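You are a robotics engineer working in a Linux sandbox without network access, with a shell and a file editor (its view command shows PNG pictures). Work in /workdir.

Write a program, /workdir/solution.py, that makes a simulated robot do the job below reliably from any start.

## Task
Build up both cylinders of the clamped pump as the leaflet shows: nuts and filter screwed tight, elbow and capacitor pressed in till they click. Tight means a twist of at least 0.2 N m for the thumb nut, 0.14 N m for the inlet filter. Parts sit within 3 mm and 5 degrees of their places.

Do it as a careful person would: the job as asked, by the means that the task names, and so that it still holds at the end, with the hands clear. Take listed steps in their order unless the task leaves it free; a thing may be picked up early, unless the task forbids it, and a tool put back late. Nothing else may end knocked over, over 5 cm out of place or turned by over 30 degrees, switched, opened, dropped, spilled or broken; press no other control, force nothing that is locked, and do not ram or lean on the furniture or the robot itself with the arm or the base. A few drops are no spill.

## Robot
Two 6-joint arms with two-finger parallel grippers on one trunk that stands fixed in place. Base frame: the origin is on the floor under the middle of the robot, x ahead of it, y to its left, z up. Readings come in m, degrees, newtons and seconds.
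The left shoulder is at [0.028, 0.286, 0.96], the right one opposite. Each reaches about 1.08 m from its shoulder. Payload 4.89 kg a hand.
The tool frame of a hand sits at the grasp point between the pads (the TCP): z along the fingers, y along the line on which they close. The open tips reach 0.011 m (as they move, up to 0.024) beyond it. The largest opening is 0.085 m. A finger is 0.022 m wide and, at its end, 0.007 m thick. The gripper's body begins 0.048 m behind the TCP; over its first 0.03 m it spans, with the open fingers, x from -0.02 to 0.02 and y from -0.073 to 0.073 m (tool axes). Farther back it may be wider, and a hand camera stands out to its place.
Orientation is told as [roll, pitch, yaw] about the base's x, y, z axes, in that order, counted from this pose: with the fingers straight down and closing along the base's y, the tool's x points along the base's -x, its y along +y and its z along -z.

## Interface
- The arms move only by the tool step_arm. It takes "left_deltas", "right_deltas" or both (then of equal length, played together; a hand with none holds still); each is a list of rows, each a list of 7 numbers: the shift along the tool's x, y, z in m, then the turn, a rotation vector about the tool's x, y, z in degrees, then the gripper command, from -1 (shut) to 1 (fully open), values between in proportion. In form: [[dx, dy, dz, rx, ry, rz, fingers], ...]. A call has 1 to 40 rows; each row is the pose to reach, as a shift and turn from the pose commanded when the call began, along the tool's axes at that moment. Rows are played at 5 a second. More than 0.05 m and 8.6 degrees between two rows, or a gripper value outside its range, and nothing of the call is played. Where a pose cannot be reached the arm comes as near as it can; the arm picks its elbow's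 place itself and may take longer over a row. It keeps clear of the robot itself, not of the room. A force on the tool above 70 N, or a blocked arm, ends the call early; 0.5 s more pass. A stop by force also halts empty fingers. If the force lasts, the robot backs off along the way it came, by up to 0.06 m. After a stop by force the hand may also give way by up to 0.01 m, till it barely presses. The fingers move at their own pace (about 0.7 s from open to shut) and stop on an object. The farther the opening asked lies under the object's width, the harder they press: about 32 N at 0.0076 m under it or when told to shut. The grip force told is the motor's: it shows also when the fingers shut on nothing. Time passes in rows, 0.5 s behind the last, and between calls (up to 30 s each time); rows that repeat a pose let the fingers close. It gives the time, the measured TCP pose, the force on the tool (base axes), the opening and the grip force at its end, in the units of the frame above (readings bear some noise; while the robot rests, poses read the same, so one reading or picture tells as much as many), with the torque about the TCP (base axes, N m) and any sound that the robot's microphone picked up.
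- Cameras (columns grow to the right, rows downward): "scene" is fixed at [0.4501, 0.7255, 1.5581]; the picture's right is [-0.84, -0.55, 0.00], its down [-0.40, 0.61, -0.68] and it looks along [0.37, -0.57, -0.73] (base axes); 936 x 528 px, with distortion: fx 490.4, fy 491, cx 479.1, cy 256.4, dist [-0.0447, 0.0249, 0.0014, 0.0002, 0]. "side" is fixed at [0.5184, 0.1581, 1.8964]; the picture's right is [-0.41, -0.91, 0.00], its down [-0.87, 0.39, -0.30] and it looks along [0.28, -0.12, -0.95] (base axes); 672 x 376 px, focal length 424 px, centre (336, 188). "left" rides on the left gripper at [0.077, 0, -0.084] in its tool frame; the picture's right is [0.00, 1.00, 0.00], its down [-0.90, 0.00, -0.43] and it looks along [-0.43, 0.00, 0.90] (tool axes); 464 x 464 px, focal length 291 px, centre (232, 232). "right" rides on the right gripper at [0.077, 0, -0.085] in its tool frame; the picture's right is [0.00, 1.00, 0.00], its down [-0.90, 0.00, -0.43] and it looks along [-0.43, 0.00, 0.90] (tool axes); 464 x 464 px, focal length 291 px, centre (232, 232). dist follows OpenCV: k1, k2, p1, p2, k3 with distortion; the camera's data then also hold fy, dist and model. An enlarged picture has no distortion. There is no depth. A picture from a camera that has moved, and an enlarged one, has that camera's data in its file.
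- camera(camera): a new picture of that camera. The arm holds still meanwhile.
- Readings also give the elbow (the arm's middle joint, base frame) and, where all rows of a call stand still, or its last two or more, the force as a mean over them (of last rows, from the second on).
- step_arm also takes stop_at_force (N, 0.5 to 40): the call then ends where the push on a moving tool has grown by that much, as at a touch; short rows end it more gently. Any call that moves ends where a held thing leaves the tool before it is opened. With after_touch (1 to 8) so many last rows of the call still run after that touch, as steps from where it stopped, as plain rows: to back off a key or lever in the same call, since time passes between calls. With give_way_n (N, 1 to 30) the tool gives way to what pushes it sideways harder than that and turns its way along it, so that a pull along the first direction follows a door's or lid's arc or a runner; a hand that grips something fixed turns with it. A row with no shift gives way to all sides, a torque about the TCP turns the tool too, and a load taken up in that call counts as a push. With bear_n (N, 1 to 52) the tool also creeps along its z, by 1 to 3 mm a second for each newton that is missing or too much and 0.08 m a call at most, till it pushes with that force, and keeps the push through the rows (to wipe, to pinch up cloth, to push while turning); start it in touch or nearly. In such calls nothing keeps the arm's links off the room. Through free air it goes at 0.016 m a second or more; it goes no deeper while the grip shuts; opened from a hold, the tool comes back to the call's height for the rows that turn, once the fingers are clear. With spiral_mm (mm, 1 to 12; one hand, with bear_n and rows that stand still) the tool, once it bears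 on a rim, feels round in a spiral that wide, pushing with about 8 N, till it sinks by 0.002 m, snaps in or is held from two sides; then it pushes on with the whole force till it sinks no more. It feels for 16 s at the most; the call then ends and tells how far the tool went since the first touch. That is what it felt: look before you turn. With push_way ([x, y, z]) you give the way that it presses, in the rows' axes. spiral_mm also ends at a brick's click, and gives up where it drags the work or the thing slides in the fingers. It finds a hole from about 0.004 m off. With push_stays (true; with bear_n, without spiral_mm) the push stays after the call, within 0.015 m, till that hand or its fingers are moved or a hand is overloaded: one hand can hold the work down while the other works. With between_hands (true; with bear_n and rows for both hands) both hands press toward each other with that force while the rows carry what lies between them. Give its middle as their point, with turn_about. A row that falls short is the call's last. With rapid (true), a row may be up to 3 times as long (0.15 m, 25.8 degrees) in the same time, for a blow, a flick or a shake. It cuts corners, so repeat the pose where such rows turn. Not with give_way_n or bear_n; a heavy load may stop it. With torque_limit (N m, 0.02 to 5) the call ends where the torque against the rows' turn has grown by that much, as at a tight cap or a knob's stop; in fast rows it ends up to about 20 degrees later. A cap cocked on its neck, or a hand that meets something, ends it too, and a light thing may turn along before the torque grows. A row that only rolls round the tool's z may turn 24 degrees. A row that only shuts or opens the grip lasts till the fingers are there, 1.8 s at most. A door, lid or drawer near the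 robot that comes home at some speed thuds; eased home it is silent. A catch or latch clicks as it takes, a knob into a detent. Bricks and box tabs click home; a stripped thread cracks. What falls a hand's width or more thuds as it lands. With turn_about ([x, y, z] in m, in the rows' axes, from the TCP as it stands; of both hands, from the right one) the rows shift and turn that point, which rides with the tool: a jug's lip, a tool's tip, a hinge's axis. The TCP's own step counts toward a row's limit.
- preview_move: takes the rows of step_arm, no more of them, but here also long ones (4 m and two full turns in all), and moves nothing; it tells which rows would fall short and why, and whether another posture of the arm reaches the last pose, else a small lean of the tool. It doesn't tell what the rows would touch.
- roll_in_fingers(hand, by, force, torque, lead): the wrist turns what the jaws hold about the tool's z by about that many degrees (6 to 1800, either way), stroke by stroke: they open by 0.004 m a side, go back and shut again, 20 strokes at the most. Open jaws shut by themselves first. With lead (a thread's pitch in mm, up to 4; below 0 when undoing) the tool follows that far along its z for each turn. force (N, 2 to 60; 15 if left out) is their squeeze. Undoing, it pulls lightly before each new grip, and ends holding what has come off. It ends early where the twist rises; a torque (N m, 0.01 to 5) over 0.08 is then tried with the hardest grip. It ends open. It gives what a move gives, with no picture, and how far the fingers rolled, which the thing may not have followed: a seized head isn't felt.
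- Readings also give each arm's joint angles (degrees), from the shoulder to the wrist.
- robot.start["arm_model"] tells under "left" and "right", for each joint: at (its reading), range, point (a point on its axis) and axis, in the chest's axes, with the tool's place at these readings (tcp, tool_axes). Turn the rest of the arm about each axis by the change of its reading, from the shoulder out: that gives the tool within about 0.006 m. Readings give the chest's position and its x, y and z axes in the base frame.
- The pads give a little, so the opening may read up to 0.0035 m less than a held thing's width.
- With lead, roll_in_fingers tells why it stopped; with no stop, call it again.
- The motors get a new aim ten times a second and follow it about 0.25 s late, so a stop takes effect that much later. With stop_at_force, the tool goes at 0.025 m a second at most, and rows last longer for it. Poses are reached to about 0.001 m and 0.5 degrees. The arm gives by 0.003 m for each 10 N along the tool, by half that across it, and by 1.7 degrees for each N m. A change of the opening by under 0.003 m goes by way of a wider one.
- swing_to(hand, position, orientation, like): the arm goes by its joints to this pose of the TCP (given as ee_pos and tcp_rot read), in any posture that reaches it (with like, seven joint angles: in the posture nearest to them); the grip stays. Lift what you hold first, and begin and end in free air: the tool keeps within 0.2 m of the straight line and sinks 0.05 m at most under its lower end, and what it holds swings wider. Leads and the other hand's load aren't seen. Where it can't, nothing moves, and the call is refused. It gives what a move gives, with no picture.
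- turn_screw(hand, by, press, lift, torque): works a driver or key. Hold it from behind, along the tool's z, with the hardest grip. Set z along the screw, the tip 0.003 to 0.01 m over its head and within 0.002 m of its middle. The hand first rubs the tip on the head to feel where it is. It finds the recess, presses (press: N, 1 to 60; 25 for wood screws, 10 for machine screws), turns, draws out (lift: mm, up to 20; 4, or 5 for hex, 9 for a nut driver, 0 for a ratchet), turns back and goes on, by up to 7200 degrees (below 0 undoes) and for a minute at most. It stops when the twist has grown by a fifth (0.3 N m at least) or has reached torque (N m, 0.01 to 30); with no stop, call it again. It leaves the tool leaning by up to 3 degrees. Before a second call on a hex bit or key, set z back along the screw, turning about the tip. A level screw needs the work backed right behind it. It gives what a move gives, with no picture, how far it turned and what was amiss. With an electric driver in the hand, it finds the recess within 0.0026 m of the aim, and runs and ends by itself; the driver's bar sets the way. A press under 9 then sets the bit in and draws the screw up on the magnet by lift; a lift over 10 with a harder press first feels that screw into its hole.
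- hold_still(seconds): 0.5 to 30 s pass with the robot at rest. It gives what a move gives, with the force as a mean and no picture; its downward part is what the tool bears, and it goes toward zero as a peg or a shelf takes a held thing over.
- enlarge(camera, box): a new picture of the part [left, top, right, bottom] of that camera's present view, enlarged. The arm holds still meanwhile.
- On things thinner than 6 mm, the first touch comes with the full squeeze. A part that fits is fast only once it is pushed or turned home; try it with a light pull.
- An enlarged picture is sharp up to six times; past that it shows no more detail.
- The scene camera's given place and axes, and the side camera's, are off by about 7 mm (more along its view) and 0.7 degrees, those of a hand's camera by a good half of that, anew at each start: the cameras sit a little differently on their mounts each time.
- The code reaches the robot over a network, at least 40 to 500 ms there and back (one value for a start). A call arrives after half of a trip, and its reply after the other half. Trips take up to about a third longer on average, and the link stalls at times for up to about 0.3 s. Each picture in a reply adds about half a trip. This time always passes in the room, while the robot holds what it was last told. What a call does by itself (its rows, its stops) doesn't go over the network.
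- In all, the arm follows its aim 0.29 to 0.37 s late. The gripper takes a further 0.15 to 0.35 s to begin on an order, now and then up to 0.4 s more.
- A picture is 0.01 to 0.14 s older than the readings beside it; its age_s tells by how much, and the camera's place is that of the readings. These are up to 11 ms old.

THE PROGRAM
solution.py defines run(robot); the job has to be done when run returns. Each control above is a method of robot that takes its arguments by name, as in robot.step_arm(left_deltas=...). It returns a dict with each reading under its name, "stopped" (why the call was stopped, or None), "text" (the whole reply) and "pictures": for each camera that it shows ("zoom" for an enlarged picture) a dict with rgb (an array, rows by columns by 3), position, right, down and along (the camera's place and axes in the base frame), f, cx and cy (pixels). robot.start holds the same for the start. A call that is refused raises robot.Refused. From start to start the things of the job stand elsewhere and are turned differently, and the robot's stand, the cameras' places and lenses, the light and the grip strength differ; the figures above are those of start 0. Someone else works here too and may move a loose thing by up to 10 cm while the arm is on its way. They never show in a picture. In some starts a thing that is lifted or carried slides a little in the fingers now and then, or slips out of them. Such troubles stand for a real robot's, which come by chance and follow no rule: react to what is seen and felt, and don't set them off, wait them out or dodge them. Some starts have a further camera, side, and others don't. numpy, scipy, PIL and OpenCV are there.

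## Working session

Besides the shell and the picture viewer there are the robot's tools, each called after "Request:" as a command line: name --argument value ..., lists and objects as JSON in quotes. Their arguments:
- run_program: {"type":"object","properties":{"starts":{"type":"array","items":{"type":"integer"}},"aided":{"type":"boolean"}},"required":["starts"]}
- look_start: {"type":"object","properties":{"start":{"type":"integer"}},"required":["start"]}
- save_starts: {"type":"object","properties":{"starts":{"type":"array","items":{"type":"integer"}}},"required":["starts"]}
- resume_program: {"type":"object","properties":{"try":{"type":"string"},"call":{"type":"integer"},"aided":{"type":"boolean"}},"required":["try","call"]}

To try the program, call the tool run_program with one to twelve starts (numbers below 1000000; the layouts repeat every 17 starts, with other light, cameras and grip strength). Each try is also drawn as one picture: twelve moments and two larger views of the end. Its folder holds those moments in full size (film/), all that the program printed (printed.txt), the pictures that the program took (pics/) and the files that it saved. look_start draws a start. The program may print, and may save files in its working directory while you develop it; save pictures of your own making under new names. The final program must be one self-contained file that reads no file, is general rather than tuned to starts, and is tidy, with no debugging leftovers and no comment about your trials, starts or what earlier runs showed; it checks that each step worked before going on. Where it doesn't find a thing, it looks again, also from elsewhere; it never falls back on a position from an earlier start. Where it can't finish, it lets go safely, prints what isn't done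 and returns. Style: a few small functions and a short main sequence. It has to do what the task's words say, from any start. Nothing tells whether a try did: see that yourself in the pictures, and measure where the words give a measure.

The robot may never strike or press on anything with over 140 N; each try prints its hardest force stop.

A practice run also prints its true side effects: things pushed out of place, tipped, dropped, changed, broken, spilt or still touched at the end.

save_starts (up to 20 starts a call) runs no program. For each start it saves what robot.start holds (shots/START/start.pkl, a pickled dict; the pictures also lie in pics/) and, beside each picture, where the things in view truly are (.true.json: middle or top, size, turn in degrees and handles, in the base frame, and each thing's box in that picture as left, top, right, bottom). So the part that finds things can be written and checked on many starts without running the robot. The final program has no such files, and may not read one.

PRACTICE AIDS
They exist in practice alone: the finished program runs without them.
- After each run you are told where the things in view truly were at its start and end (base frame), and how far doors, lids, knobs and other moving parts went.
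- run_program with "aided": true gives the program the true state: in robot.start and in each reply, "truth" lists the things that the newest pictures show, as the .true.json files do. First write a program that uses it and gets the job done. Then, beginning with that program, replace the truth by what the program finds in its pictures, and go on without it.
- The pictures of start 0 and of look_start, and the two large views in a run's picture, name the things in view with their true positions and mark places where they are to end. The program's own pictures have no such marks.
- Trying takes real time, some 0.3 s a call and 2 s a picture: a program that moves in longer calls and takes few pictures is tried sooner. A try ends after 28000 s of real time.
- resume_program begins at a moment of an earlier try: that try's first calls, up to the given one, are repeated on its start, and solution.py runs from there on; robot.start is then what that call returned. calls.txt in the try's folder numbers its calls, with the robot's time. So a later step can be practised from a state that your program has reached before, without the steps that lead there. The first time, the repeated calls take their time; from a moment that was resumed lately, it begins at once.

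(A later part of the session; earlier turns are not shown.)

Request:
run_program --starts '[170,171,172,173,174,175,176,177,178,179,180,181]'

```text
start 170: the program ran to its end; ended at 1926 s after 613 calls; force stops 0; side effects: none; picture: runs/033_start170/film.png
truly, at the start (base frame, m): short sleeve middle [0.718, 0.278, 0.737], turned 160.0 degrees; ported valve plate middle [0.621, 0.336, 0.73], turned 6.0 degrees; valve reed middle [0.874, 0.313, 0.742], turned -82.0 degrees; reed keeper middle [0.881, 0.265, 0.744], turned -82.0 degrees; head gasket middle [0.863, 0.384, 0.742], turned -82.0 degrees; inlet head middle [0.674, 0.474, 0.733], turned -38.0 degrees; short sleeve middle [0.896, -0.046, 0.737], turned -1.0 degrees; ported valve plate middle [0.702, -0.238, 0.73], turned -103.0 degrees; valve reed middle [0.889, -0.286, 0.742], turned -92.0 degrees; reed keeper middle [0.89, -0.238, 0.744], turned -92.0 degrees; head gasket middle [0.886, -0.358, 0.742], turned -92.0 degrees; outlet head middle [0.76, -0.45, 0.733], turned 22.0 degrees; cross pipe middle [1.064, -0.234, 0.74], turned -114.0 degrees; thumb nut middle [0.68, 0.192, 0.726], turned 63.0 degrees; thumb nut middle [0.905, 0.091, 0.726], turned -86.0 degrees; thumb nut middle [0.62, 0.007, 0.726], turned -75.0 degrees
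truly, at the end (base frame, m): short sleeve middle [0.79, 0.065, 0.859], turned 144.0 degrees; ported valve plate middle [0.79, -0.066, 0.886], turned 89.0 degrees; valve reed middle [0.79, 0.065, 0.887], turned -90.0 degrees; reed keeper middle [0.791, -0.066, 0.891], turned -91.0 degrees; head gasket middle [0.791, 0.065, 0.887], turned -90.0 degrees; inlet head middle [0.791, 0.065, 0.901], turned -90.0 degrees; short sleeve middle [0.791, -0.066, 0.859], turned -24.0 degrees; ported valve plate middle [0.791, 0.065, 0.886], turned -90.0 degrees; valve reed middle [0.791, -0.066, 0.887], turned -91.0 degrees; reed keeper middle [0.791, 0.065, 0.891], turned -90.0 degrees; head gasket middle [0.79, -0.066, 0.887], turned -91.0 degrees; outlet head middle [0.791, -0.066, 0.901], turned -91.0 degrees; cross pipe middle [0.79, 0.0, 0.92], turned -90.0 degrees; thumb nut middle [0.756, -0.066, 0.916], turned 26.0 degrees; thumb nut middle [0.824, 0.065, 0.916], turned -89.0 degrees; thumb nut middle [0.756, 0.065, 0.916], turned -75.0 degrees
trying again: the sleeve is no longer under the hand

start 171: the program ran to its end; ended at 1873 s after 601 calls; force stops 0; side effects: none; picture: runs/033_start171/film.png
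truly, at the start (base frame, m): short sleeve middle [0.947, 0.302, 0.737], turned 165.0 degrees; ported valve plate middle [0.647, 0.641, 0.73], turned 139.0 degrees; valve reed middle [0.851, 0.602, 0.742], turned -89.0 degrees; reed keeper middle [0.853, 0.554, 0.744], turned -89.0 degrees; head gasket middle [0.85, 0.674, 0.742], turned -89.0 degrees; inlet head middle [0.596, 0.476, 0.733], turned -65.0 degrees; short sleeve middle [0.919, 0.2, 0.737], turned -174.0 degrees; ported valve plate middle [0.678, 0.089, 0.73], turned -69.0 degrees; valve reed middle [0.838, 0.01, 0.742], turned -91.0 degrees; reed keeper middle [0.839, 0.058, 0.744], turned -91.0 degrees; head gasket middle [0.837, -0.062, 0.742], turned -91.0 degrees; outlet head middle [0.63, -0.136, 0.733], turned 180.0 degrees; cross pipe middle [0.647, 0.202, 0.74], turned -39.0 degrees; thumb nut middle [0.737, 0.692, 0.726], turned 11.0 degrees; thumb nut middle [0.549, 0.375, 0.726], turned -154.0 degrees; thumb nut middle [0.688, 0.513, 0.726], turned 132.0 degrees
truly, at the end (base frame, m): short sleeve middle [0.74, 0.365, 0.859], turned 166.0 degrees; ported valve plate middle [0.74, 0.366, 0.886], turned 90.0 degrees; valve reed middle [0.74, 0.367, 0.887], turned -90.0 degrees; reed keeper middle [0.74, 0.367, 0.891], turned -90.0 degrees; head gasket middle [0.74, 0.366, 0.887], turned -90.0 degrees; inlet head middle [0.74, 0.366, 0.901], turned -90.0 degrees; short sleeve middle [0.74, 0.234, 0.859], turned -174.0 degrees; ported valve plate middle [0.741, 0.235, 0.886], turned -90.0 degrees; valve reed middle [0.741, 0.235, 0.887], turned -90.0 degrees; reed keeper middle [0.741, 0.234, 0.891], turned -90.0 degrees; head gasket middle [0.74, 0.235, 0.887], turned -90.0 degrees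; outlet head middle [0.741, 0.235, 0.901], turned -90.0 degrees; cross pipe middle [0.74, 0.301, 0.92], turned 90.0 degrees; thumb nut middle [0.706, 0.234, 0.916], turned -60.0 degrees; thumb nut middle [0.706, 0.366, 0.916], turned -168.0 degrees; thumb nut middle [0.774, 0.366, 0.916], turned 28.0 degrees
trying again: the gasket lies askew in the fingers

start 172: the program ran to its end; ended at 2090 s after 688 calls; force stops 0; side effects: none; picture: runs/033_start172/film.png
truly, at the start (base frame, m): short sleeve middle [0.755, -0.006, 0.737], turned -122.0 degrees; ported valve plate middle [0.637, -0.034, 0.73], turned -85.0 degrees; valve reed middle [0.881, 0.051, 0.742], turned -86.0 degrees; reed keeper middle [0.884, 0.003, 0.744], turned -86.0 degrees; head gasket middle [0.876, 0.122, 0.742], turned -86.0 degrees; inlet head middle [0.663, 0.141, 0.733], turned -98.0 degrees; short sleeve middle [0.671, -0.448, 0.737], turned 40.0 degrees; ported valve plate middle [0.659, -0.579, 0.73], turned 29.0 degrees; valve reed middle [0.866, -0.548, 0.742], turned -86.0 degrees; reed keeper middle [0.862, -0.5, 0.744], turned -86.0 degrees; head gasket middle [0.871, -0.62, 0.742], turned -86.0 degrees; outlet head middle [0.725, -0.693, 0.733], turned -123.0 degrees; cross pipe middle [0.92, -0.172, 0.74], turned 65.0 degrees; thumb nut middle [0.655, -0.118, 0.726], turned 106.0 degrees; thumb nut middle [0.645, -0.327, 0.726], turned -95.0 degrees; thumb nut middle [0.962, -0.293, 0.726], turned 4.0 degrees
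truly, at the end (base frame, m): short sleeve middle [0.79, -0.185, 0.859], turned -137.0 degrees; ported valve plate middle [0.789, -0.184, 0.886], turned -91.0 degrees; valve reed middle [0.79, -0.315, 0.887], turned -91.0 degrees; reed keeper middle [0.79, -0.315, 0.891], turned -91.0 degrees; head gasket middle [0.79, -0.315, 0.887], turned -91.0 degrees; inlet head middle [0.789, -0.184, 0.901], turned -91.0 degrees; short sleeve middle [0.79, -0.316, 0.859], turned 55.0 degrees; ported valve plate middle [0.79, -0.316, 0.886], turned -91.0 degrees; valve reed middle [0.789, -0.185, 0.887], turned -91.0 degrees; reed keeper middle [0.789, -0.185, 0.891], turned -91.0 degrees; head gasket middle [0.79, -0.184, 0.887], turned -91.0 degrees; outlet head middle [0.789, -0.315, 0.901], turned -91.0 degrees; cross pipe middle [0.79, -0.251, 0.92], turned 90.0 degrees; thumb nut middle [0.756, -0.184, 0.916], turned 114.0 degrees; thumb nut middle [0.824, -0.316, 0.916], turned 178.0 degrees; thumb nut middle [0.824, -0.184, 0.916], turned -92.0 degrees
trying again: the sleeve is no longer under the hand
trying again: the sleeve did not come up with the hand
trying again: the plate did not come up with the hand
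trying again: the inlet head did not come up with the hand

start 173: the program ran to its end; ended at 1770 s after 601 calls; force stops 0; side effects: none; picture: runs/033_start173/film.png
truly, at the start (base frame, m): short sleeve middle [0.64, -0.093, 0.737], turned -121.0 degrees; ported valve plate middle [0.814, 0.451, 0.73], turned 50.0 degrees; valve reed middle [0.854, 0.226, 0.742], turned -85.0 degrees; reed keeper middle [0.858, 0.178, 0.744], turned -85.0 degrees; head gasket middle [0.848, 0.298, 0.742], turned -85.0 degrees; inlet head middle [0.693, 0.426, 0.733], turned -63.0 degrees; short sleeve middle [0.99, -0.132, 0.737], turned 173.0 degrees; ported valve plate middle [0.741, -0.28, 0.73], turned -156.0 degrees; valve reed middle [0.875, -0.338, 0.742], turned -90.0 degrees; reed keeper middle [0.875, -0.29, 0.744], turned -90.0 degrees; head gasket middle [0.875, -0.41, 0.742], turned -90.0 degrees; outlet head middle [0.69, -0.451, 0.733], turned -39.0 degrees; cross pipe middle [1.048, -0.414, 0.74], turned -117.0 degrees; thumb nut middle [0.649, 0.047, 0.726], turned 131.0 degrees; thumb nut middle [0.628, 0.263, 0.726], turned -155.0 degrees; thumb nut middle [0.646, -0.359, 0.726], turned -105.0 degrees
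truly, at the end (base frame, m): short sleeve middle [0.791, 0.016, 0.859], turned -123.0 degrees; ported valve plate middle [0.789, -0.116, 0.886], turned 90.0 degrees; valve reed middle [0.789, 0.015, 0.887], turned -91.0 degrees; reed keeper middle [0.789, -0.116, 0.891], turned -90.0 degrees; head gasket middle [0.789, 0.016, 0.887], turned -90.0 degrees; inlet head middle [0.789, 0.015, 0.901], turned -90.0 degrees; short sleeve middle [0.79, -0.116, 0.859], turned 174.0 degrees; ported valve plate middle [0.789, 0.015, 0.886], turned -91.0 degrees; valve reed middle [0.789, -0.116, 0.887], turned -90.0 degrees; reed keeper middle [0.789, 0.015, 0.891], turned -91.0 degrees; head gasket middle [0.789, -0.116, 0.887], turned -90.0 degrees; outlet head middle [0.789, -0.116, 0.901], turned -90.0 degrees; cross pipe middle [0.789, -0.051, 0.92], turned -90.0 degrees; thumb nut middle [0.824, 0.015, 0.916], turned 56.0 degrees; thumb nut middle [0.756, 0.015, 0.916], turned 175.0 degrees; thumb nut middle [0.824, -0.116, 0.916], turned -102.0 degrees

start 174: the program ran to its end; ended at 1928 s after 681 calls; force stops 0; side effects: none; picture: runs/033_start174/film.png
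truly, at the start (base frame, m): short sleeve middle [0.631, 0.079, 0.737], turned -151.0 degrees; ported valve plate middle [0.716, 0.173, 0.73], turned 73.0 degrees; valve reed middle [0.894, 0.244, 0.742], turned -88.0 degrees; reed keeper middle [0.896, 0.196, 0.744], turned -88.0 degrees; head gasket middle [0.891, 0.316, 0.742], turned -88.0 degrees; inlet head middle [0.681, 0.425, 0.733], turned 29.0 degrees; short sleeve middle [0.724, -0.242, 0.737], turned -119.0 degrees; ported valve plate middle [0.658, -0.349, 0.73], turned -178.0 degrees; valve reed middle [0.875, -0.338, 0.742], turned -90.0 degrees; reed keeper middle [0.875, -0.29, 0.744], turned -90.0 degrees; head gasket middle [0.875, -0.41, 0.742], turned -90.0 degrees; outlet head middle [0.678, -0.489, 0.733], turned 14.0 degrees; cross pipe middle [1.035, -0.227, 0.74], turned 89.0 degrees; thumb nut middle [0.751, 0.307, 0.726], turned -63.0 degrees; thumb nut middle [0.667, -0.072, 0.726], turned 161.0 degrees; thumb nut middle [0.64, -0.01, 0.726], turned 31.0 degrees
truly, at the end (base frame, m): short sleeve middle [0.79, 0.016, 0.859], turned -166.0 degrees; ported valve plate middle [0.791, 0.015, 0.886], turned 90.0 degrees; valve reed middle [0.789, -0.115, 0.887], turned -90.0 degrees; reed keeper middle [0.789, -0.115, 0.891], turned 90.0 degrees; head gasket middle [0.791, 0.015, 0.887], turned -90.0 degrees; inlet head middle [0.79, 0.015, 0.901], turned -90.0 degrees; short sleeve middle [0.79, -0.116, 0.859], turned -104.0 degrees; ported valve plate middle [0.789, -0.116, 0.886], turned -90.0 degrees; valve reed middle [0.791, 0.015, 0.887], turned -90.0 degrees; reed keeper middle [0.791, 0.015, 0.891], turned -90.0 degrees; head gasket middle [0.79, -0.116, 0.887], turned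 -90.0 degrees; outlet head middle [0.79, -0.115, 0.901], turned -90.0 degrees; cross pipe middle [0.79, -0.051, 0.92], turned 90.0 degrees; thumb nut middle [0.756, 0.015, 0.916], turned -111.0 degrees; thumb nut middle [0.756, -0.116, 0.916], turned -22.0 degrees; thumb nut middle [0.824, 0.015, 0.916], turned 0.0 degrees
trying again: the left arm did not arrive (stopped in row 16 (left hand): the held thing left the tool; the commanded pose is now the measured one)
trying again: the right arm did not arrive (stopped in row 14 (right hand): the held thing left the tool; the commanded pose is now the measured one)
trying again: the right arm did not arrive (stopped in row 18 (right hand): the held thing left the tool; the commanded pose is now the measured one)

start 175: the program ran to its end; ended at 2191 s after 654 calls; force stops 0; side effects: none; picture: runs/033_start175/film.png
truly, at the start (base frame, m): short sleeve middle [0.738, 0.336, 0.737], turned -67.0 degrees; ported valve plate middle [0.64, -0.022, 0.73], turned 174.0 degrees; valve reed middle [0.859, 0.201, 0.742], turned -97.0 degrees; reed keeper middle [0.854, 0.153, 0.744], turned -97.0 degrees; head gasket middle [0.868, 0.272, 0.742], turned -97.0 degrees; inlet head middle [0.711, 0.096, 0.733], turned -29.0 degrees; short sleeve middle [0.69, -0.272, 0.737], turned 31.0 degrees; ported valve plate middle [0.733, -0.563, 0.73], turned -79.0 degrees; valve reed middle [0.875, -0.388, 0.742], turned -90.0 degrees; reed keeper middle [0.875, -0.34, 0.744], turned -90.0 degrees; head gasket middle [0.875, -0.46, 0.742], turned -90.0 degrees; outlet head middle [0.695, -0.382, 0.733], turned -7.0 degrees; cross pipe middle [0.783, -0.423, 0.74], turned 82.0 degrees; thumb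 nut middle [0.893, 0.022, 0.726], turned -169.0 degrees; thumb nut middle [0.666, -0.143, 0.726], turned -177.0 degrees; thumb nut middle [0.983, -0.064, 0.726], turned 126.0 degrees
truly, at the end (base frame, m): short sleeve middle [0.79, -0.165, 0.859], turned -81.0 degrees; ported valve plate middle [0.79, -0.034, 0.886], turned -90.0 degrees; valve reed middle [0.79, -0.165, 0.887], turned -90.0 degrees; reed keeper middle [0.789, -0.034, 0.891], turned -90.0 degrees; head gasket middle [0.79, -0.165, 0.887], turned -90.0 degrees; inlet head middle [0.791, -0.034, 0.901], turned -90.0 degrees; short sleeve middle [0.791, -0.034, 0.859], turned 46.0 degrees; ported valve plate middle [0.79, -0.165, 0.886], turned -90.0 degrees; valve reed middle [0.789, -0.034, 0.887], turned -90.0 degrees; reed keeper middle [0.79, -0.165, 0.891], turned -90.0 degrees; head gasket middle [0.79, -0.034, 0.887], turned -90.0 degrees; outlet head middle [0.79, -0.165, 0.901], turned -90.0 degrees; cross pipe middle [0.79, -0.1, 0.92], turned -90.0 degrees; thumb nut middle [0.756, -0.166, 0.916], turned -146.0 degrees; thumb nut middle [0.824, -0.166, 0.916], turned 140.0 degrees; thumb nut middle [0.756, -0.034, 0.916], turned 45.0 degrees
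trying again: the right arm was stopped (stopped in row 1 (right hand): the arm was blocked (forearm on something outside); the commanded pose is now the measured one)

start 176: the program ran to its end; ended at 2135 s after 685 calls; force stops 0; side effects: none; picture: runs/033_start176/film.png
truly, at the start (base frame, m): short sleeve middle [0.475, 0.512, 0.737], turned -60.0 degrees; ported valve plate middle [0.302, 0.59, 0.73], turned -127.0 degrees; valve reed middle [0.536, 0.703, 0.742], turned -53.0 degrees; reed keeper middle [0.566, 0.665, 0.744], turned -53.0 degrees; head gasket middle [0.493, 0.76, 0.742], turned -53.0 degrees; inlet head middle [0.278, 0.733, 0.733], turned -111.0 degrees; short sleeve middle [0.974, 0.494, 0.737], turned -141.0 degrees; ported valve plate middle [0.585, 0.276, 0.73], turned 60.0 degrees; valve reed middle [0.905, 0.252, 0.742], turned -35.0 degrees; reed keeper middle [0.865, 0.28, 0.744], turned -35.0 degrees; head gasket middle [0.964, 0.211, 0.742], turned -35.0 degrees; outlet head middle [0.818, 0.159, 0.733], turned -134.0 degrees; cross pipe middle [0.838, 0.536, 0.74], turned -65.0 degrees; thumb nut middle [0.668, 0.581, 0.726], turned -63.0 degrees; thumb nut middle [0.35, 0.677, 0.726], turned 13.0 degrees; thumb nut middle [0.774, 0.511, 0.726], turned 173.0 degrees
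truly, at the end (base frame, m): short sleeve middle [0.618, 0.5, 0.859], turned -57.0 degrees; ported valve plate middle [0.71, 0.406, 0.886], turned -45.0 degrees; valve reed middle [0.618, 0.499, 0.887], turned -46.0 degrees; reed keeper middle [0.618, 0.498, 0.891], turned -46.0 degrees; head gasket middle [0.619, 0.499, 0.887], turned -45.0 degrees; inlet head middle [0.618, 0.498, 0.901], turned -45.0 degrees; short sleeve middle [0.711, 0.406, 0.859], turned -74.0 degrees; ported valve plate middle [0.618, 0.499, 0.886], turned 134.0 degrees; valve reed middle [0.71, 0.406, 0.887], turned -45.0 degrees; reed keeper middle [0.71, 0.406, 0.891], turned -45.0 degrees; head gasket middle [0.711, 0.406, 0.887], turned -45.0 degrees; outlet head middle [0.711, 0.406, 0.901], turned -45.0 degrees; cross pipe middle [0.665, 0.452, 0.92], turned -44.0 degrees; thumb nut middle [0.642, 0.523, 0.916], turned -146.0 degrees; thumb nut middle [0.687, 0.382, 0.916], turned -32.0 degrees; thumb nut middle [0.594, 0.475, 0.916], turned -69.0 degrees
trying again: the left arm did not arrive (stopped in row 18 (left hand): the held thing left the tool; the commanded pose is now the measured one)
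trying again: the left arm did not arrive (stopped in row 10 (left hand): the held thing left the tool; the commanded pose is now the measured one)
trying again: the left arm did not arrive (stopped in row 18 (left hand): the held thing left the tool; the commanded pose is now the measured one)
trying again: the left arm did not arrive (stopped in row 10 (left hand): the held thing left the tool; the commanded pose is now the measured one)
trying again: the nut did not come up with the hand
trying again: the elbow is not where it was

start 177: the program ran to its end; ended at 1896 s after 600 calls; force stops 0; side effects: none; picture: runs/033_start177/film.png
truly, at the start (base frame, m): short sleeve middle [0.901, 0.154, 0.737], turned -66.0 degrees; ported valve plate middle [0.672, 0.558, 0.73], turned -176.0 degrees; valve reed middle [0.887, 0.44, 0.742], turned -94.0 degrees; reed keeper middle [0.883, 0.392, 0.744], turned -94.0 degrees; head gasket middle [0.892, 0.512, 0.742], turned -94.0 degrees; inlet head middle [0.725, 0.347, 0.733], turned 97.0 degrees; short sleeve middle [0.605, -0.063, 0.737], turned 70.0 degrees; ported valve plate middle [0.723, -0.136, 0.73], turned 29.0 degrees; valve reed middle [0.858, -0.192, 0.742], turned -93.0 degrees; reed keeper middle [0.861, -0.144, 0.744], turned -93.0 degrees; head gasket middle [0.854, -0.263, 0.742], turned -93.0 degrees; outlet head middle [0.667, -0.267, 0.733], turned -170.0 degrees; cross pipe middle [0.963, 0.043, 0.74], turned -156.0 degrees; thumb nut middle [0.617, 0.238, 0.726], turned 95.0 degrees; thumb nut middle [0.619, 0.387, 0.726], turned 27.0 degrees; thumb nut middle [0.624, 0.021, 0.726], turned -23.0 degrees
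truly, at the end (base frame, m): short sleeve middle [0.79, 0.216, 0.859], turned 85.0 degrees; ported valve plate middle [0.789, 0.084, 0.886], turned 90.0 degrees; valve reed middle [0.79, 0.216, 0.887], turned -90.0 degrees; reed keeper middle [0.791, 0.216, 0.891], turned -90.0 degrees; head gasket middle [0.79, 0.216, 0.887], turned -90.0 degrees; inlet head middle [0.79, 0.216, 0.901], turned -90.0 degrees; short sleeve middle [0.789, 0.085, 0.859], turned 84.0 degrees; ported valve plate middle [0.79, 0.216, 0.886], turned 90.0 degrees; valve reed middle [0.79, 0.084, 0.887], turned -90.0 degrees; reed keeper middle [0.79, 0.084, 0.891], turned -90.0 degrees; head gasket middle [0.789, 0.084, 0.887], turned -90.0 degrees; outlet head middle [0.79, 0.084, 0.901], turned -90.0 degrees; cross pipe middle [0.791, 0.15, 0.92], turned -90.0 degrees; thumb nut middle [0.824, 0.216, 0.916], turned 48.0 degrees; thumb nut middle [0.756, 0.216, 0.916], turned 13.0 degrees; thumb nut middle [0.756, 0.084, 0.916], turned 11.0 degrees

start 178: the program ran to its end; ended at 1734 s after 569 calls; force stops 0; side effects: none; picture: runs/033_start178/film.png
truly, at the start (base frame, m): short sleeve middle [0.673, 0.102, 0.737], turned -172.0 degrees; ported valve plate middle [0.624, 0.214, 0.73], turned 121.0 degrees; valve reed middle [0.825, 0.218, 0.742], turned -90.0 degrees; reed keeper middle [0.825, 0.17, 0.744], turned -90.0 degrees; head gasket middle [0.826, 0.29, 0.742], turned -90.0 degrees; inlet head middle [0.704, 0.377, 0.733], turned -22.0 degrees; short sleeve middle [0.558, -0.277, 0.737], turned -112.0 degrees; ported valve plate middle [0.692, -0.384, 0.73], turned -96.0 degrees; valve reed middle [0.828, -0.396, 0.742], turned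 -92.0 degrees; reed keeper middle [0.829, -0.348, 0.744], turned -92.0 degrees; head gasket middle [0.825, -0.468, 0.742], turned -92.0 degrees; outlet head middle [0.624, -0.501, 0.733], turned 106.0 degrees; cross pipe middle [0.903, -0.026, 0.74], turned -68.0 degrees; thumb nut middle [0.86, -0.203, 0.726], turned -5.0 degrees; thumb nut middle [0.671, -0.269, 0.726], turned -74.0 degrees; thumb nut middle [0.659, -0.321, 0.726], turned 19.0 degrees
truly, at the end (base frame, m): short sleeve middle [0.74, -0.035, 0.859], turned 173.0 degrees; ported valve plate middle [0.74, -0.035, 0.886], turned 90.0 degrees; valve reed middle [0.741, -0.165, 0.887], turned -91.0 degrees; reed keeper middle [0.74, -0.035, 0.891], turned -90.0 degrees; head gasket middle [0.74, -0.165, 0.887], turned -90.0 degrees; inlet head middle [0.74, -0.034, 0.901], turned -90.0 degrees; short sleeve middle [0.74, -0.165, 0.859], turned -97.0 degrees; ported valve plate middle [0.74, -0.165, 0.886], turned -90.0 degrees; valve reed middle [0.74, -0.035, 0.887], turned -90.0 degrees; reed keeper middle [0.741, -0.165, 0.891], turned -91.0 degrees; head gasket middle [0.74, -0.034, 0.887], turned -90.0 degrees; outlet head middle [0.74, -0.165, 0.901], turned -90.0 degrees; cross pipe middle [0.74, -0.099, 0.92], turned -90.0 degrees; thumb nut middle [0.774, -0.035, 0.916], turned -77.0 degrees; thumb nut middle [0.774, -0.166, 0.916], turned -150.0 degrees; thumb nut middle [0.706, -0.035, 0.916], turned 49.0 degrees

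start 179: the program ran to its end; ended at 1741 s after 584 calls; force stops 0; side effects: none; picture: runs/033_start179/film.png
truly, at the start (base frame, m): short sleeve middle [0.871, -0.383, 0.737], turned 166.0 degrees; ported valve plate middle [0.827, -0.244, 0.73], turned -82.0 degrees; valve reed middle [0.776, -0.065, 0.742], turned -89.0 degrees; reed keeper middle [0.777, -0.113, 0.744], turned -89.0 degrees; head gasket middle [0.776, 0.007, 0.742], turned -89.0 degrees; inlet head middle [0.692, 0.123, 0.733], turned -77.0 degrees; short sleeve middle [0.986, -0.58, 0.737], turned -115.0 degrees; ported valve plate middle [0.616, -0.779, 0.73], turned -160.0 degrees; valve reed middle [0.775, -0.638, 0.742], turned -90.0 degrees; reed keeper middle [0.775, -0.59, 0.744], turned -90.0 degrees; head gasket middle [0.775, -0.71, 0.742], turned -90.0 degrees; outlet head middle [0.663, -0.6, 0.733], turned -171.0 degrees; cross pipe middle [0.986, -0.411, 0.74], turned -153.0 degrees; thumb nut middle [0.548, -0.354, 0.726], turned -31.0 degrees; thumb nut middle [0.548, -0.282, 0.726], turned -106.0 degrees; thumb nut middle [0.518, -0.416, 0.726], turned -121.0 degrees
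truly, at the end (base frame, m): short sleeve middle [0.689, -0.285, 0.859], turned 166.0 degrees; ported valve plate middle [0.69, -0.416, 0.886], turned -90.0 degrees; valve reed middle [0.69, -0.284, 0.887], turned -90.0 degrees; reed keeper middle [0.69, -0.284, 0.891], turned -90.0 degrees; head gasket middle [0.691, -0.285, 0.887], turned -90.0 degrees; inlet head middle [0.69, -0.284, 0.901], turned -90.0 degrees; short sleeve middle [0.69, -0.416, 0.859], turned -115.0 degrees; ported valve plate middle [0.69, -0.284, 0.886], turned -90.0 degrees; valve reed middle [0.69, -0.416, 0.887], turned -90.0 degrees; reed keeper middle [0.69, -0.416, 0.891], turned -90.0 degrees; head gasket middle [0.69, -0.415, 0.887], turned -90.0 degrees; outlet head middle [0.69, -0.416, 0.901], turned -90.0 degrees; cross pipe middle [0.689, -0.35, 0.92], turned 90.0 degrees; thumb nut middle [0.656, -0.416, 0.916], turned 74.0 degrees; thumb nut middle [0.724, -0.285, 0.916], turned -154.0 degrees; thumb nut middle [0.656, -0.285, 0.916], turned -119.0 degrees
trying again: the right arm did not arrive (stopped in row 12 (right hand): the held thing left the tool; the commanded pose is now the measured one)

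start 180: the program ran to its end; ended at 84 s after 43 calls; force stops 0; side effects: none; picture: runs/033_start180/film.png
truly, at the start (base frame, m): short sleeve middle [0.646, 0.18, 0.737], turned -10.0 degrees; ported valve plate middle [0.733, 0.239, 0.73], turned -166.0 degrees; valve reed middle [0.873, 0.227, 0.742], turned -90.0 degrees; reed keeper middle [0.873, 0.179, 0.744], turned -90.0 degrees; head gasket middle [0.873, 0.299, 0.742], turned -90.0 degrees; inlet head middle [0.713, 0.422, 0.733], turned -103.0 degrees; short sleeve middle [0.638, -0.293, 0.737], turned 161.0 degrees; ported valve plate middle [0.736, -0.273, 0.73], turned -102.0 degrees; valve reed middle [0.869, -0.393, 0.742], turned -90.0 degrees; reed keeper middle [0.869, -0.345, 0.744], turned -90.0 degrees; head gasket middle [0.869, -0.465, 0.742], turned -90.0 degrees; outlet head middle [0.632, -0.453, 0.733], turned 179.0 degrees; cross pipe middle [1.093, -0.345, 0.74], turned 157.0 degrees; thumb nut middle [0.654, 0.07, 0.726], turned 66.0 degrees; thumb nut middle [0.612, 0.281, 0.726], turned 170.0 degrees; thumb nut middle [0.956, -0.006, 0.726], turned -135.0 degrees
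truly, at the end (base frame, m): short sleeve middle [0.646, 0.18, 0.737], turned -10.0 degrees; ported valve plate middle [0.733, 0.239, 0.73], turned -166.0 degrees; valve reed middle [0.873, 0.227, 0.742], turned -90.0 degrees; reed keeper middle [0.873, 0.179, 0.744], turned -90.0 degrees; head gasket middle [0.873, 0.299, 0.742], turned -90.0 degrees; inlet head middle [0.713, 0.422, 0.733], turned -103.0 degrees; short sleeve middle [0.638, -0.293, 0.737], turned 161.0 degrees; ported valve plate middle [0.736, -0.273, 0.73], turned -102.0 degrees; valve reed middle [0.869, -0.393, 0.742], turned -90.0 degrees; reed keeper middle [0.869, -0.345, 0.744], turned -90.0 degrees; head gasket middle [0.869, -0.465, 0.742], turned -90.0 degrees; outlet head middle [0.632, -0.453, 0.733], turned 179.0 degrees; cross pipe middle [1.093, -0.345, 0.74], turned 157.0 degrees; thumb nut middle [0.654, 0.07, 0.726], turned 66.0 degrees; thumb nut middle [0.612, 0.281, 0.726], turned 170.0 degrees; thumb nut middle [0.956, -0.006, 0.726], turned -135.0 degrees
the left camera could not be calibrated; not put on: capacitor, sleeve, sleeve, plate, plate, reed, reed, keeper, keeper, gasket, gasket, inlet head, outlet head, nut, nut, nut, nut, elbow, filter, pipe

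start 181: the program ran to its end; ended at 2076 s after 616 calls; force stops 0; side effects: none; picture: runs/033_start181/film.png
truly, at the start (base frame, m): short sleeve middle [0.708, 0.231, 0.737], turned 83.0 degrees; ported valve plate middle [0.671, 0.393, 0.73], turned -177.0 degrees; valve reed middle [0.835, 0.195, 0.742], turned -93.0 degrees; reed keeper middle [0.832, 0.147, 0.744], turned -93.0 degrees; head gasket middle [0.839, 0.267, 0.742], turned -93.0 degrees; inlet head middle [0.625, 0.109, 0.733], turned -92.0 degrees; short sleeve middle [0.947, -0.17, 0.737], turned 138.0 degrees; ported valve plate middle [0.627, -0.292, 0.73], turned -75.0 degrees; valve reed middle [0.824, -0.413, 0.742], turned -86.0 degrees; reed keeper middle [0.82, -0.365, 0.744], turned -86.0 degrees; head gasket middle [0.829, -0.485, 0.742], turned -86.0 degrees; outlet head middle [0.688, -0.55, 0.733], turned -32.0 degrees; cross pipe middle [1.048, -0.259, 0.74], turned -94.0 degrees; thumb nut middle [0.595, 0.027, 0.726], turned -78.0 degrees; thumb nut middle [0.885, -0.095, 0.726], turned -88.0 degrees; thumb nut middle [0.598, -0.368, 0.726], turned -81.0 degrees
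truly, at the end (base frame, m): short sleeve middle [0.741, -0.035, 0.859], turned 51.0 degrees; ported valve plate middle [0.74, -0.166, 0.886], turned 90.0 degrees; valve reed middle [0.74, -0.035, 0.887], turned -91.0 degrees; reed keeper middle [0.739, -0.166, 0.891], turned -90.0 degrees; head gasket middle [0.74, -0.035, 0.887], turned -91.0 degrees; inlet head middle [0.74, -0.035, 0.901], turned -91.0 degrees; short sleeve middle [0.74, -0.166, 0.859], turned 153.0 degrees; ported valve plate middle [0.741, -0.035, 0.886], turned -91.0 degrees; valve reed middle [0.739, -0.166, 0.887], turned -89.0 degrees; reed keeper middle [0.74, -0.035, 0.891], turned -90.0 degrees; head gasket middle [0.74, -0.166, 0.887], turned -90.0 degrees; outlet head middle [0.739, -0.166, 0.901], turned -90.0 degrees; cross pipe middle [0.74, -0.1, 0.92], turned -91.0 degrees; thumb nut middle [0.774, -0.035, 0.916], turned -141.0 degrees; thumb nut middle [0.706, -0.035, 0.916], turned -121.0 degrees; thumb nut middle [0.706, -0.166, 0.916], turned -47.0 degrees
```

```bash
cd /workdir && ls runs/033_start180 runs/033_start180/pics runs/033_start170/film && cat runs/033_start180/calls.txt | tr '\n' ';' && cat runs/033_start180/pics/$(ls runs/033_start180/pics | grep json | tail -1); ls runs/033_start175/pics | wc -l
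python - <<'EOF'
import cv2,glob,numpy as np
fs=sorted(glob.glob('/workdir/runs/033_start180/pics/*zoom*.png'))
ims=[cv2.resize(cv2.imread(f),(340,340)) for f in fs]
for im,f in zip(ims,fs): cv2.putText(im,f.split('/')[-1],(3,14),0,0.5,(0,255,255),1)
ims+=[ims[0]*0]*(-len(ims)%5)
cv2.imwrite('/workdir/tmp/v.png',np.vstack([np.hstack(ims[k:k+5]) for k in range(0,len(ims),5)]))
EOF
```

```text
runs/033_start170/film:
00_0s.png
01_52s.png
02_97s.png
03_164s.png
04_256s.png
05_365s.png
06_571s.png
07_755s.png
08_1002s.png
09_1280s.png
10_1572s.png
11_1926s.png

runs/033_start180:
calls.txt
film
film.png
pics
printed.txt
solution.py

runs/033_start180/pics:
000_left.json
000_left.png
000_right.json
000_right.png
000_scene.json
000_scene.png
000_side.json
000_side.png
004_zoom.json
004_zoom.png
015_zoom.json
015_zoom.png
017_zoom.json
017_zoom.png
020_zoom.json
020_zoom.png
022_zoom.json
022_zoom.png
025_zoom.json
025_zoom.png
027_zoom.json
027_zoom.png
031_zoom.json
031_zoom.png
034_zoom.json
034_zoom.png
037_zoom.json
037_zoom.png
039_zoom.json
039_zoom.png
042_zoom.json
042_zoom.png
044_zoom.json
044_zoom.png
047_zoom.json
047_zoom.png
049_zoom.json
049_zoom.png
052_zoom.json
052_zoom.png
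054_zoom.json
054_zoom.png
1 2.6 s step_arm;2 5.8 s step_arm;3 5.9 s enlarge;4 9.9 s step_arm;5 13.9 s step_arm;6 15.8 s step_arm;7 20.9 s step_arm;8 22.7 s step_arm;9 23.9 s step_arm;10 27.7 s step_arm;11 27.9 s enlarge;12 31.2 s step_arm;13 31.3 s enlarge;14 33.9 s step_arm;15 34.0 s enlarge;16 36.4 s step_arm;17 36.5 s enlarge;18 39.0 s step_arm;19 39.1 s enlarge;20 42.2 s step_arm;21 42.4 s enlarge;22 47.7 s step_arm;23 52.7 s step_arm;24 52.8 s enlarge;25 56.4 s step_arm;26 56.5 s enlarge;27 58.8 s step_arm;28 59.0 s enlarge;29 61.2 s step_arm;30 61.4 s enlarge;31 64.0 s step_arm;32 64.2 s enlarge;33 67.5 s step_arm;34 67.7 s enlarge;35 70.4 s step_arm;36 70.5 s enlarge;37 73.8 s step_arm;38 74.0 s enlarge;39 75.9 s step_arm;40 76.0 s enlarge;41 79.4 s step_arm;42 79.5 s enlarge;43 83.9 s step_arm;{"position": [0.6936, 0.0089, 1.1802], "right": [0.8821, -0.3319, 0.3342], "down": [-0.4352, -0.8458, 0.3085], "along": [0.1802, -0.4175, -0.8905], "f": 671.6, "cx": 232.7, "cy": 407.0, "age_s": 0.02}302
```

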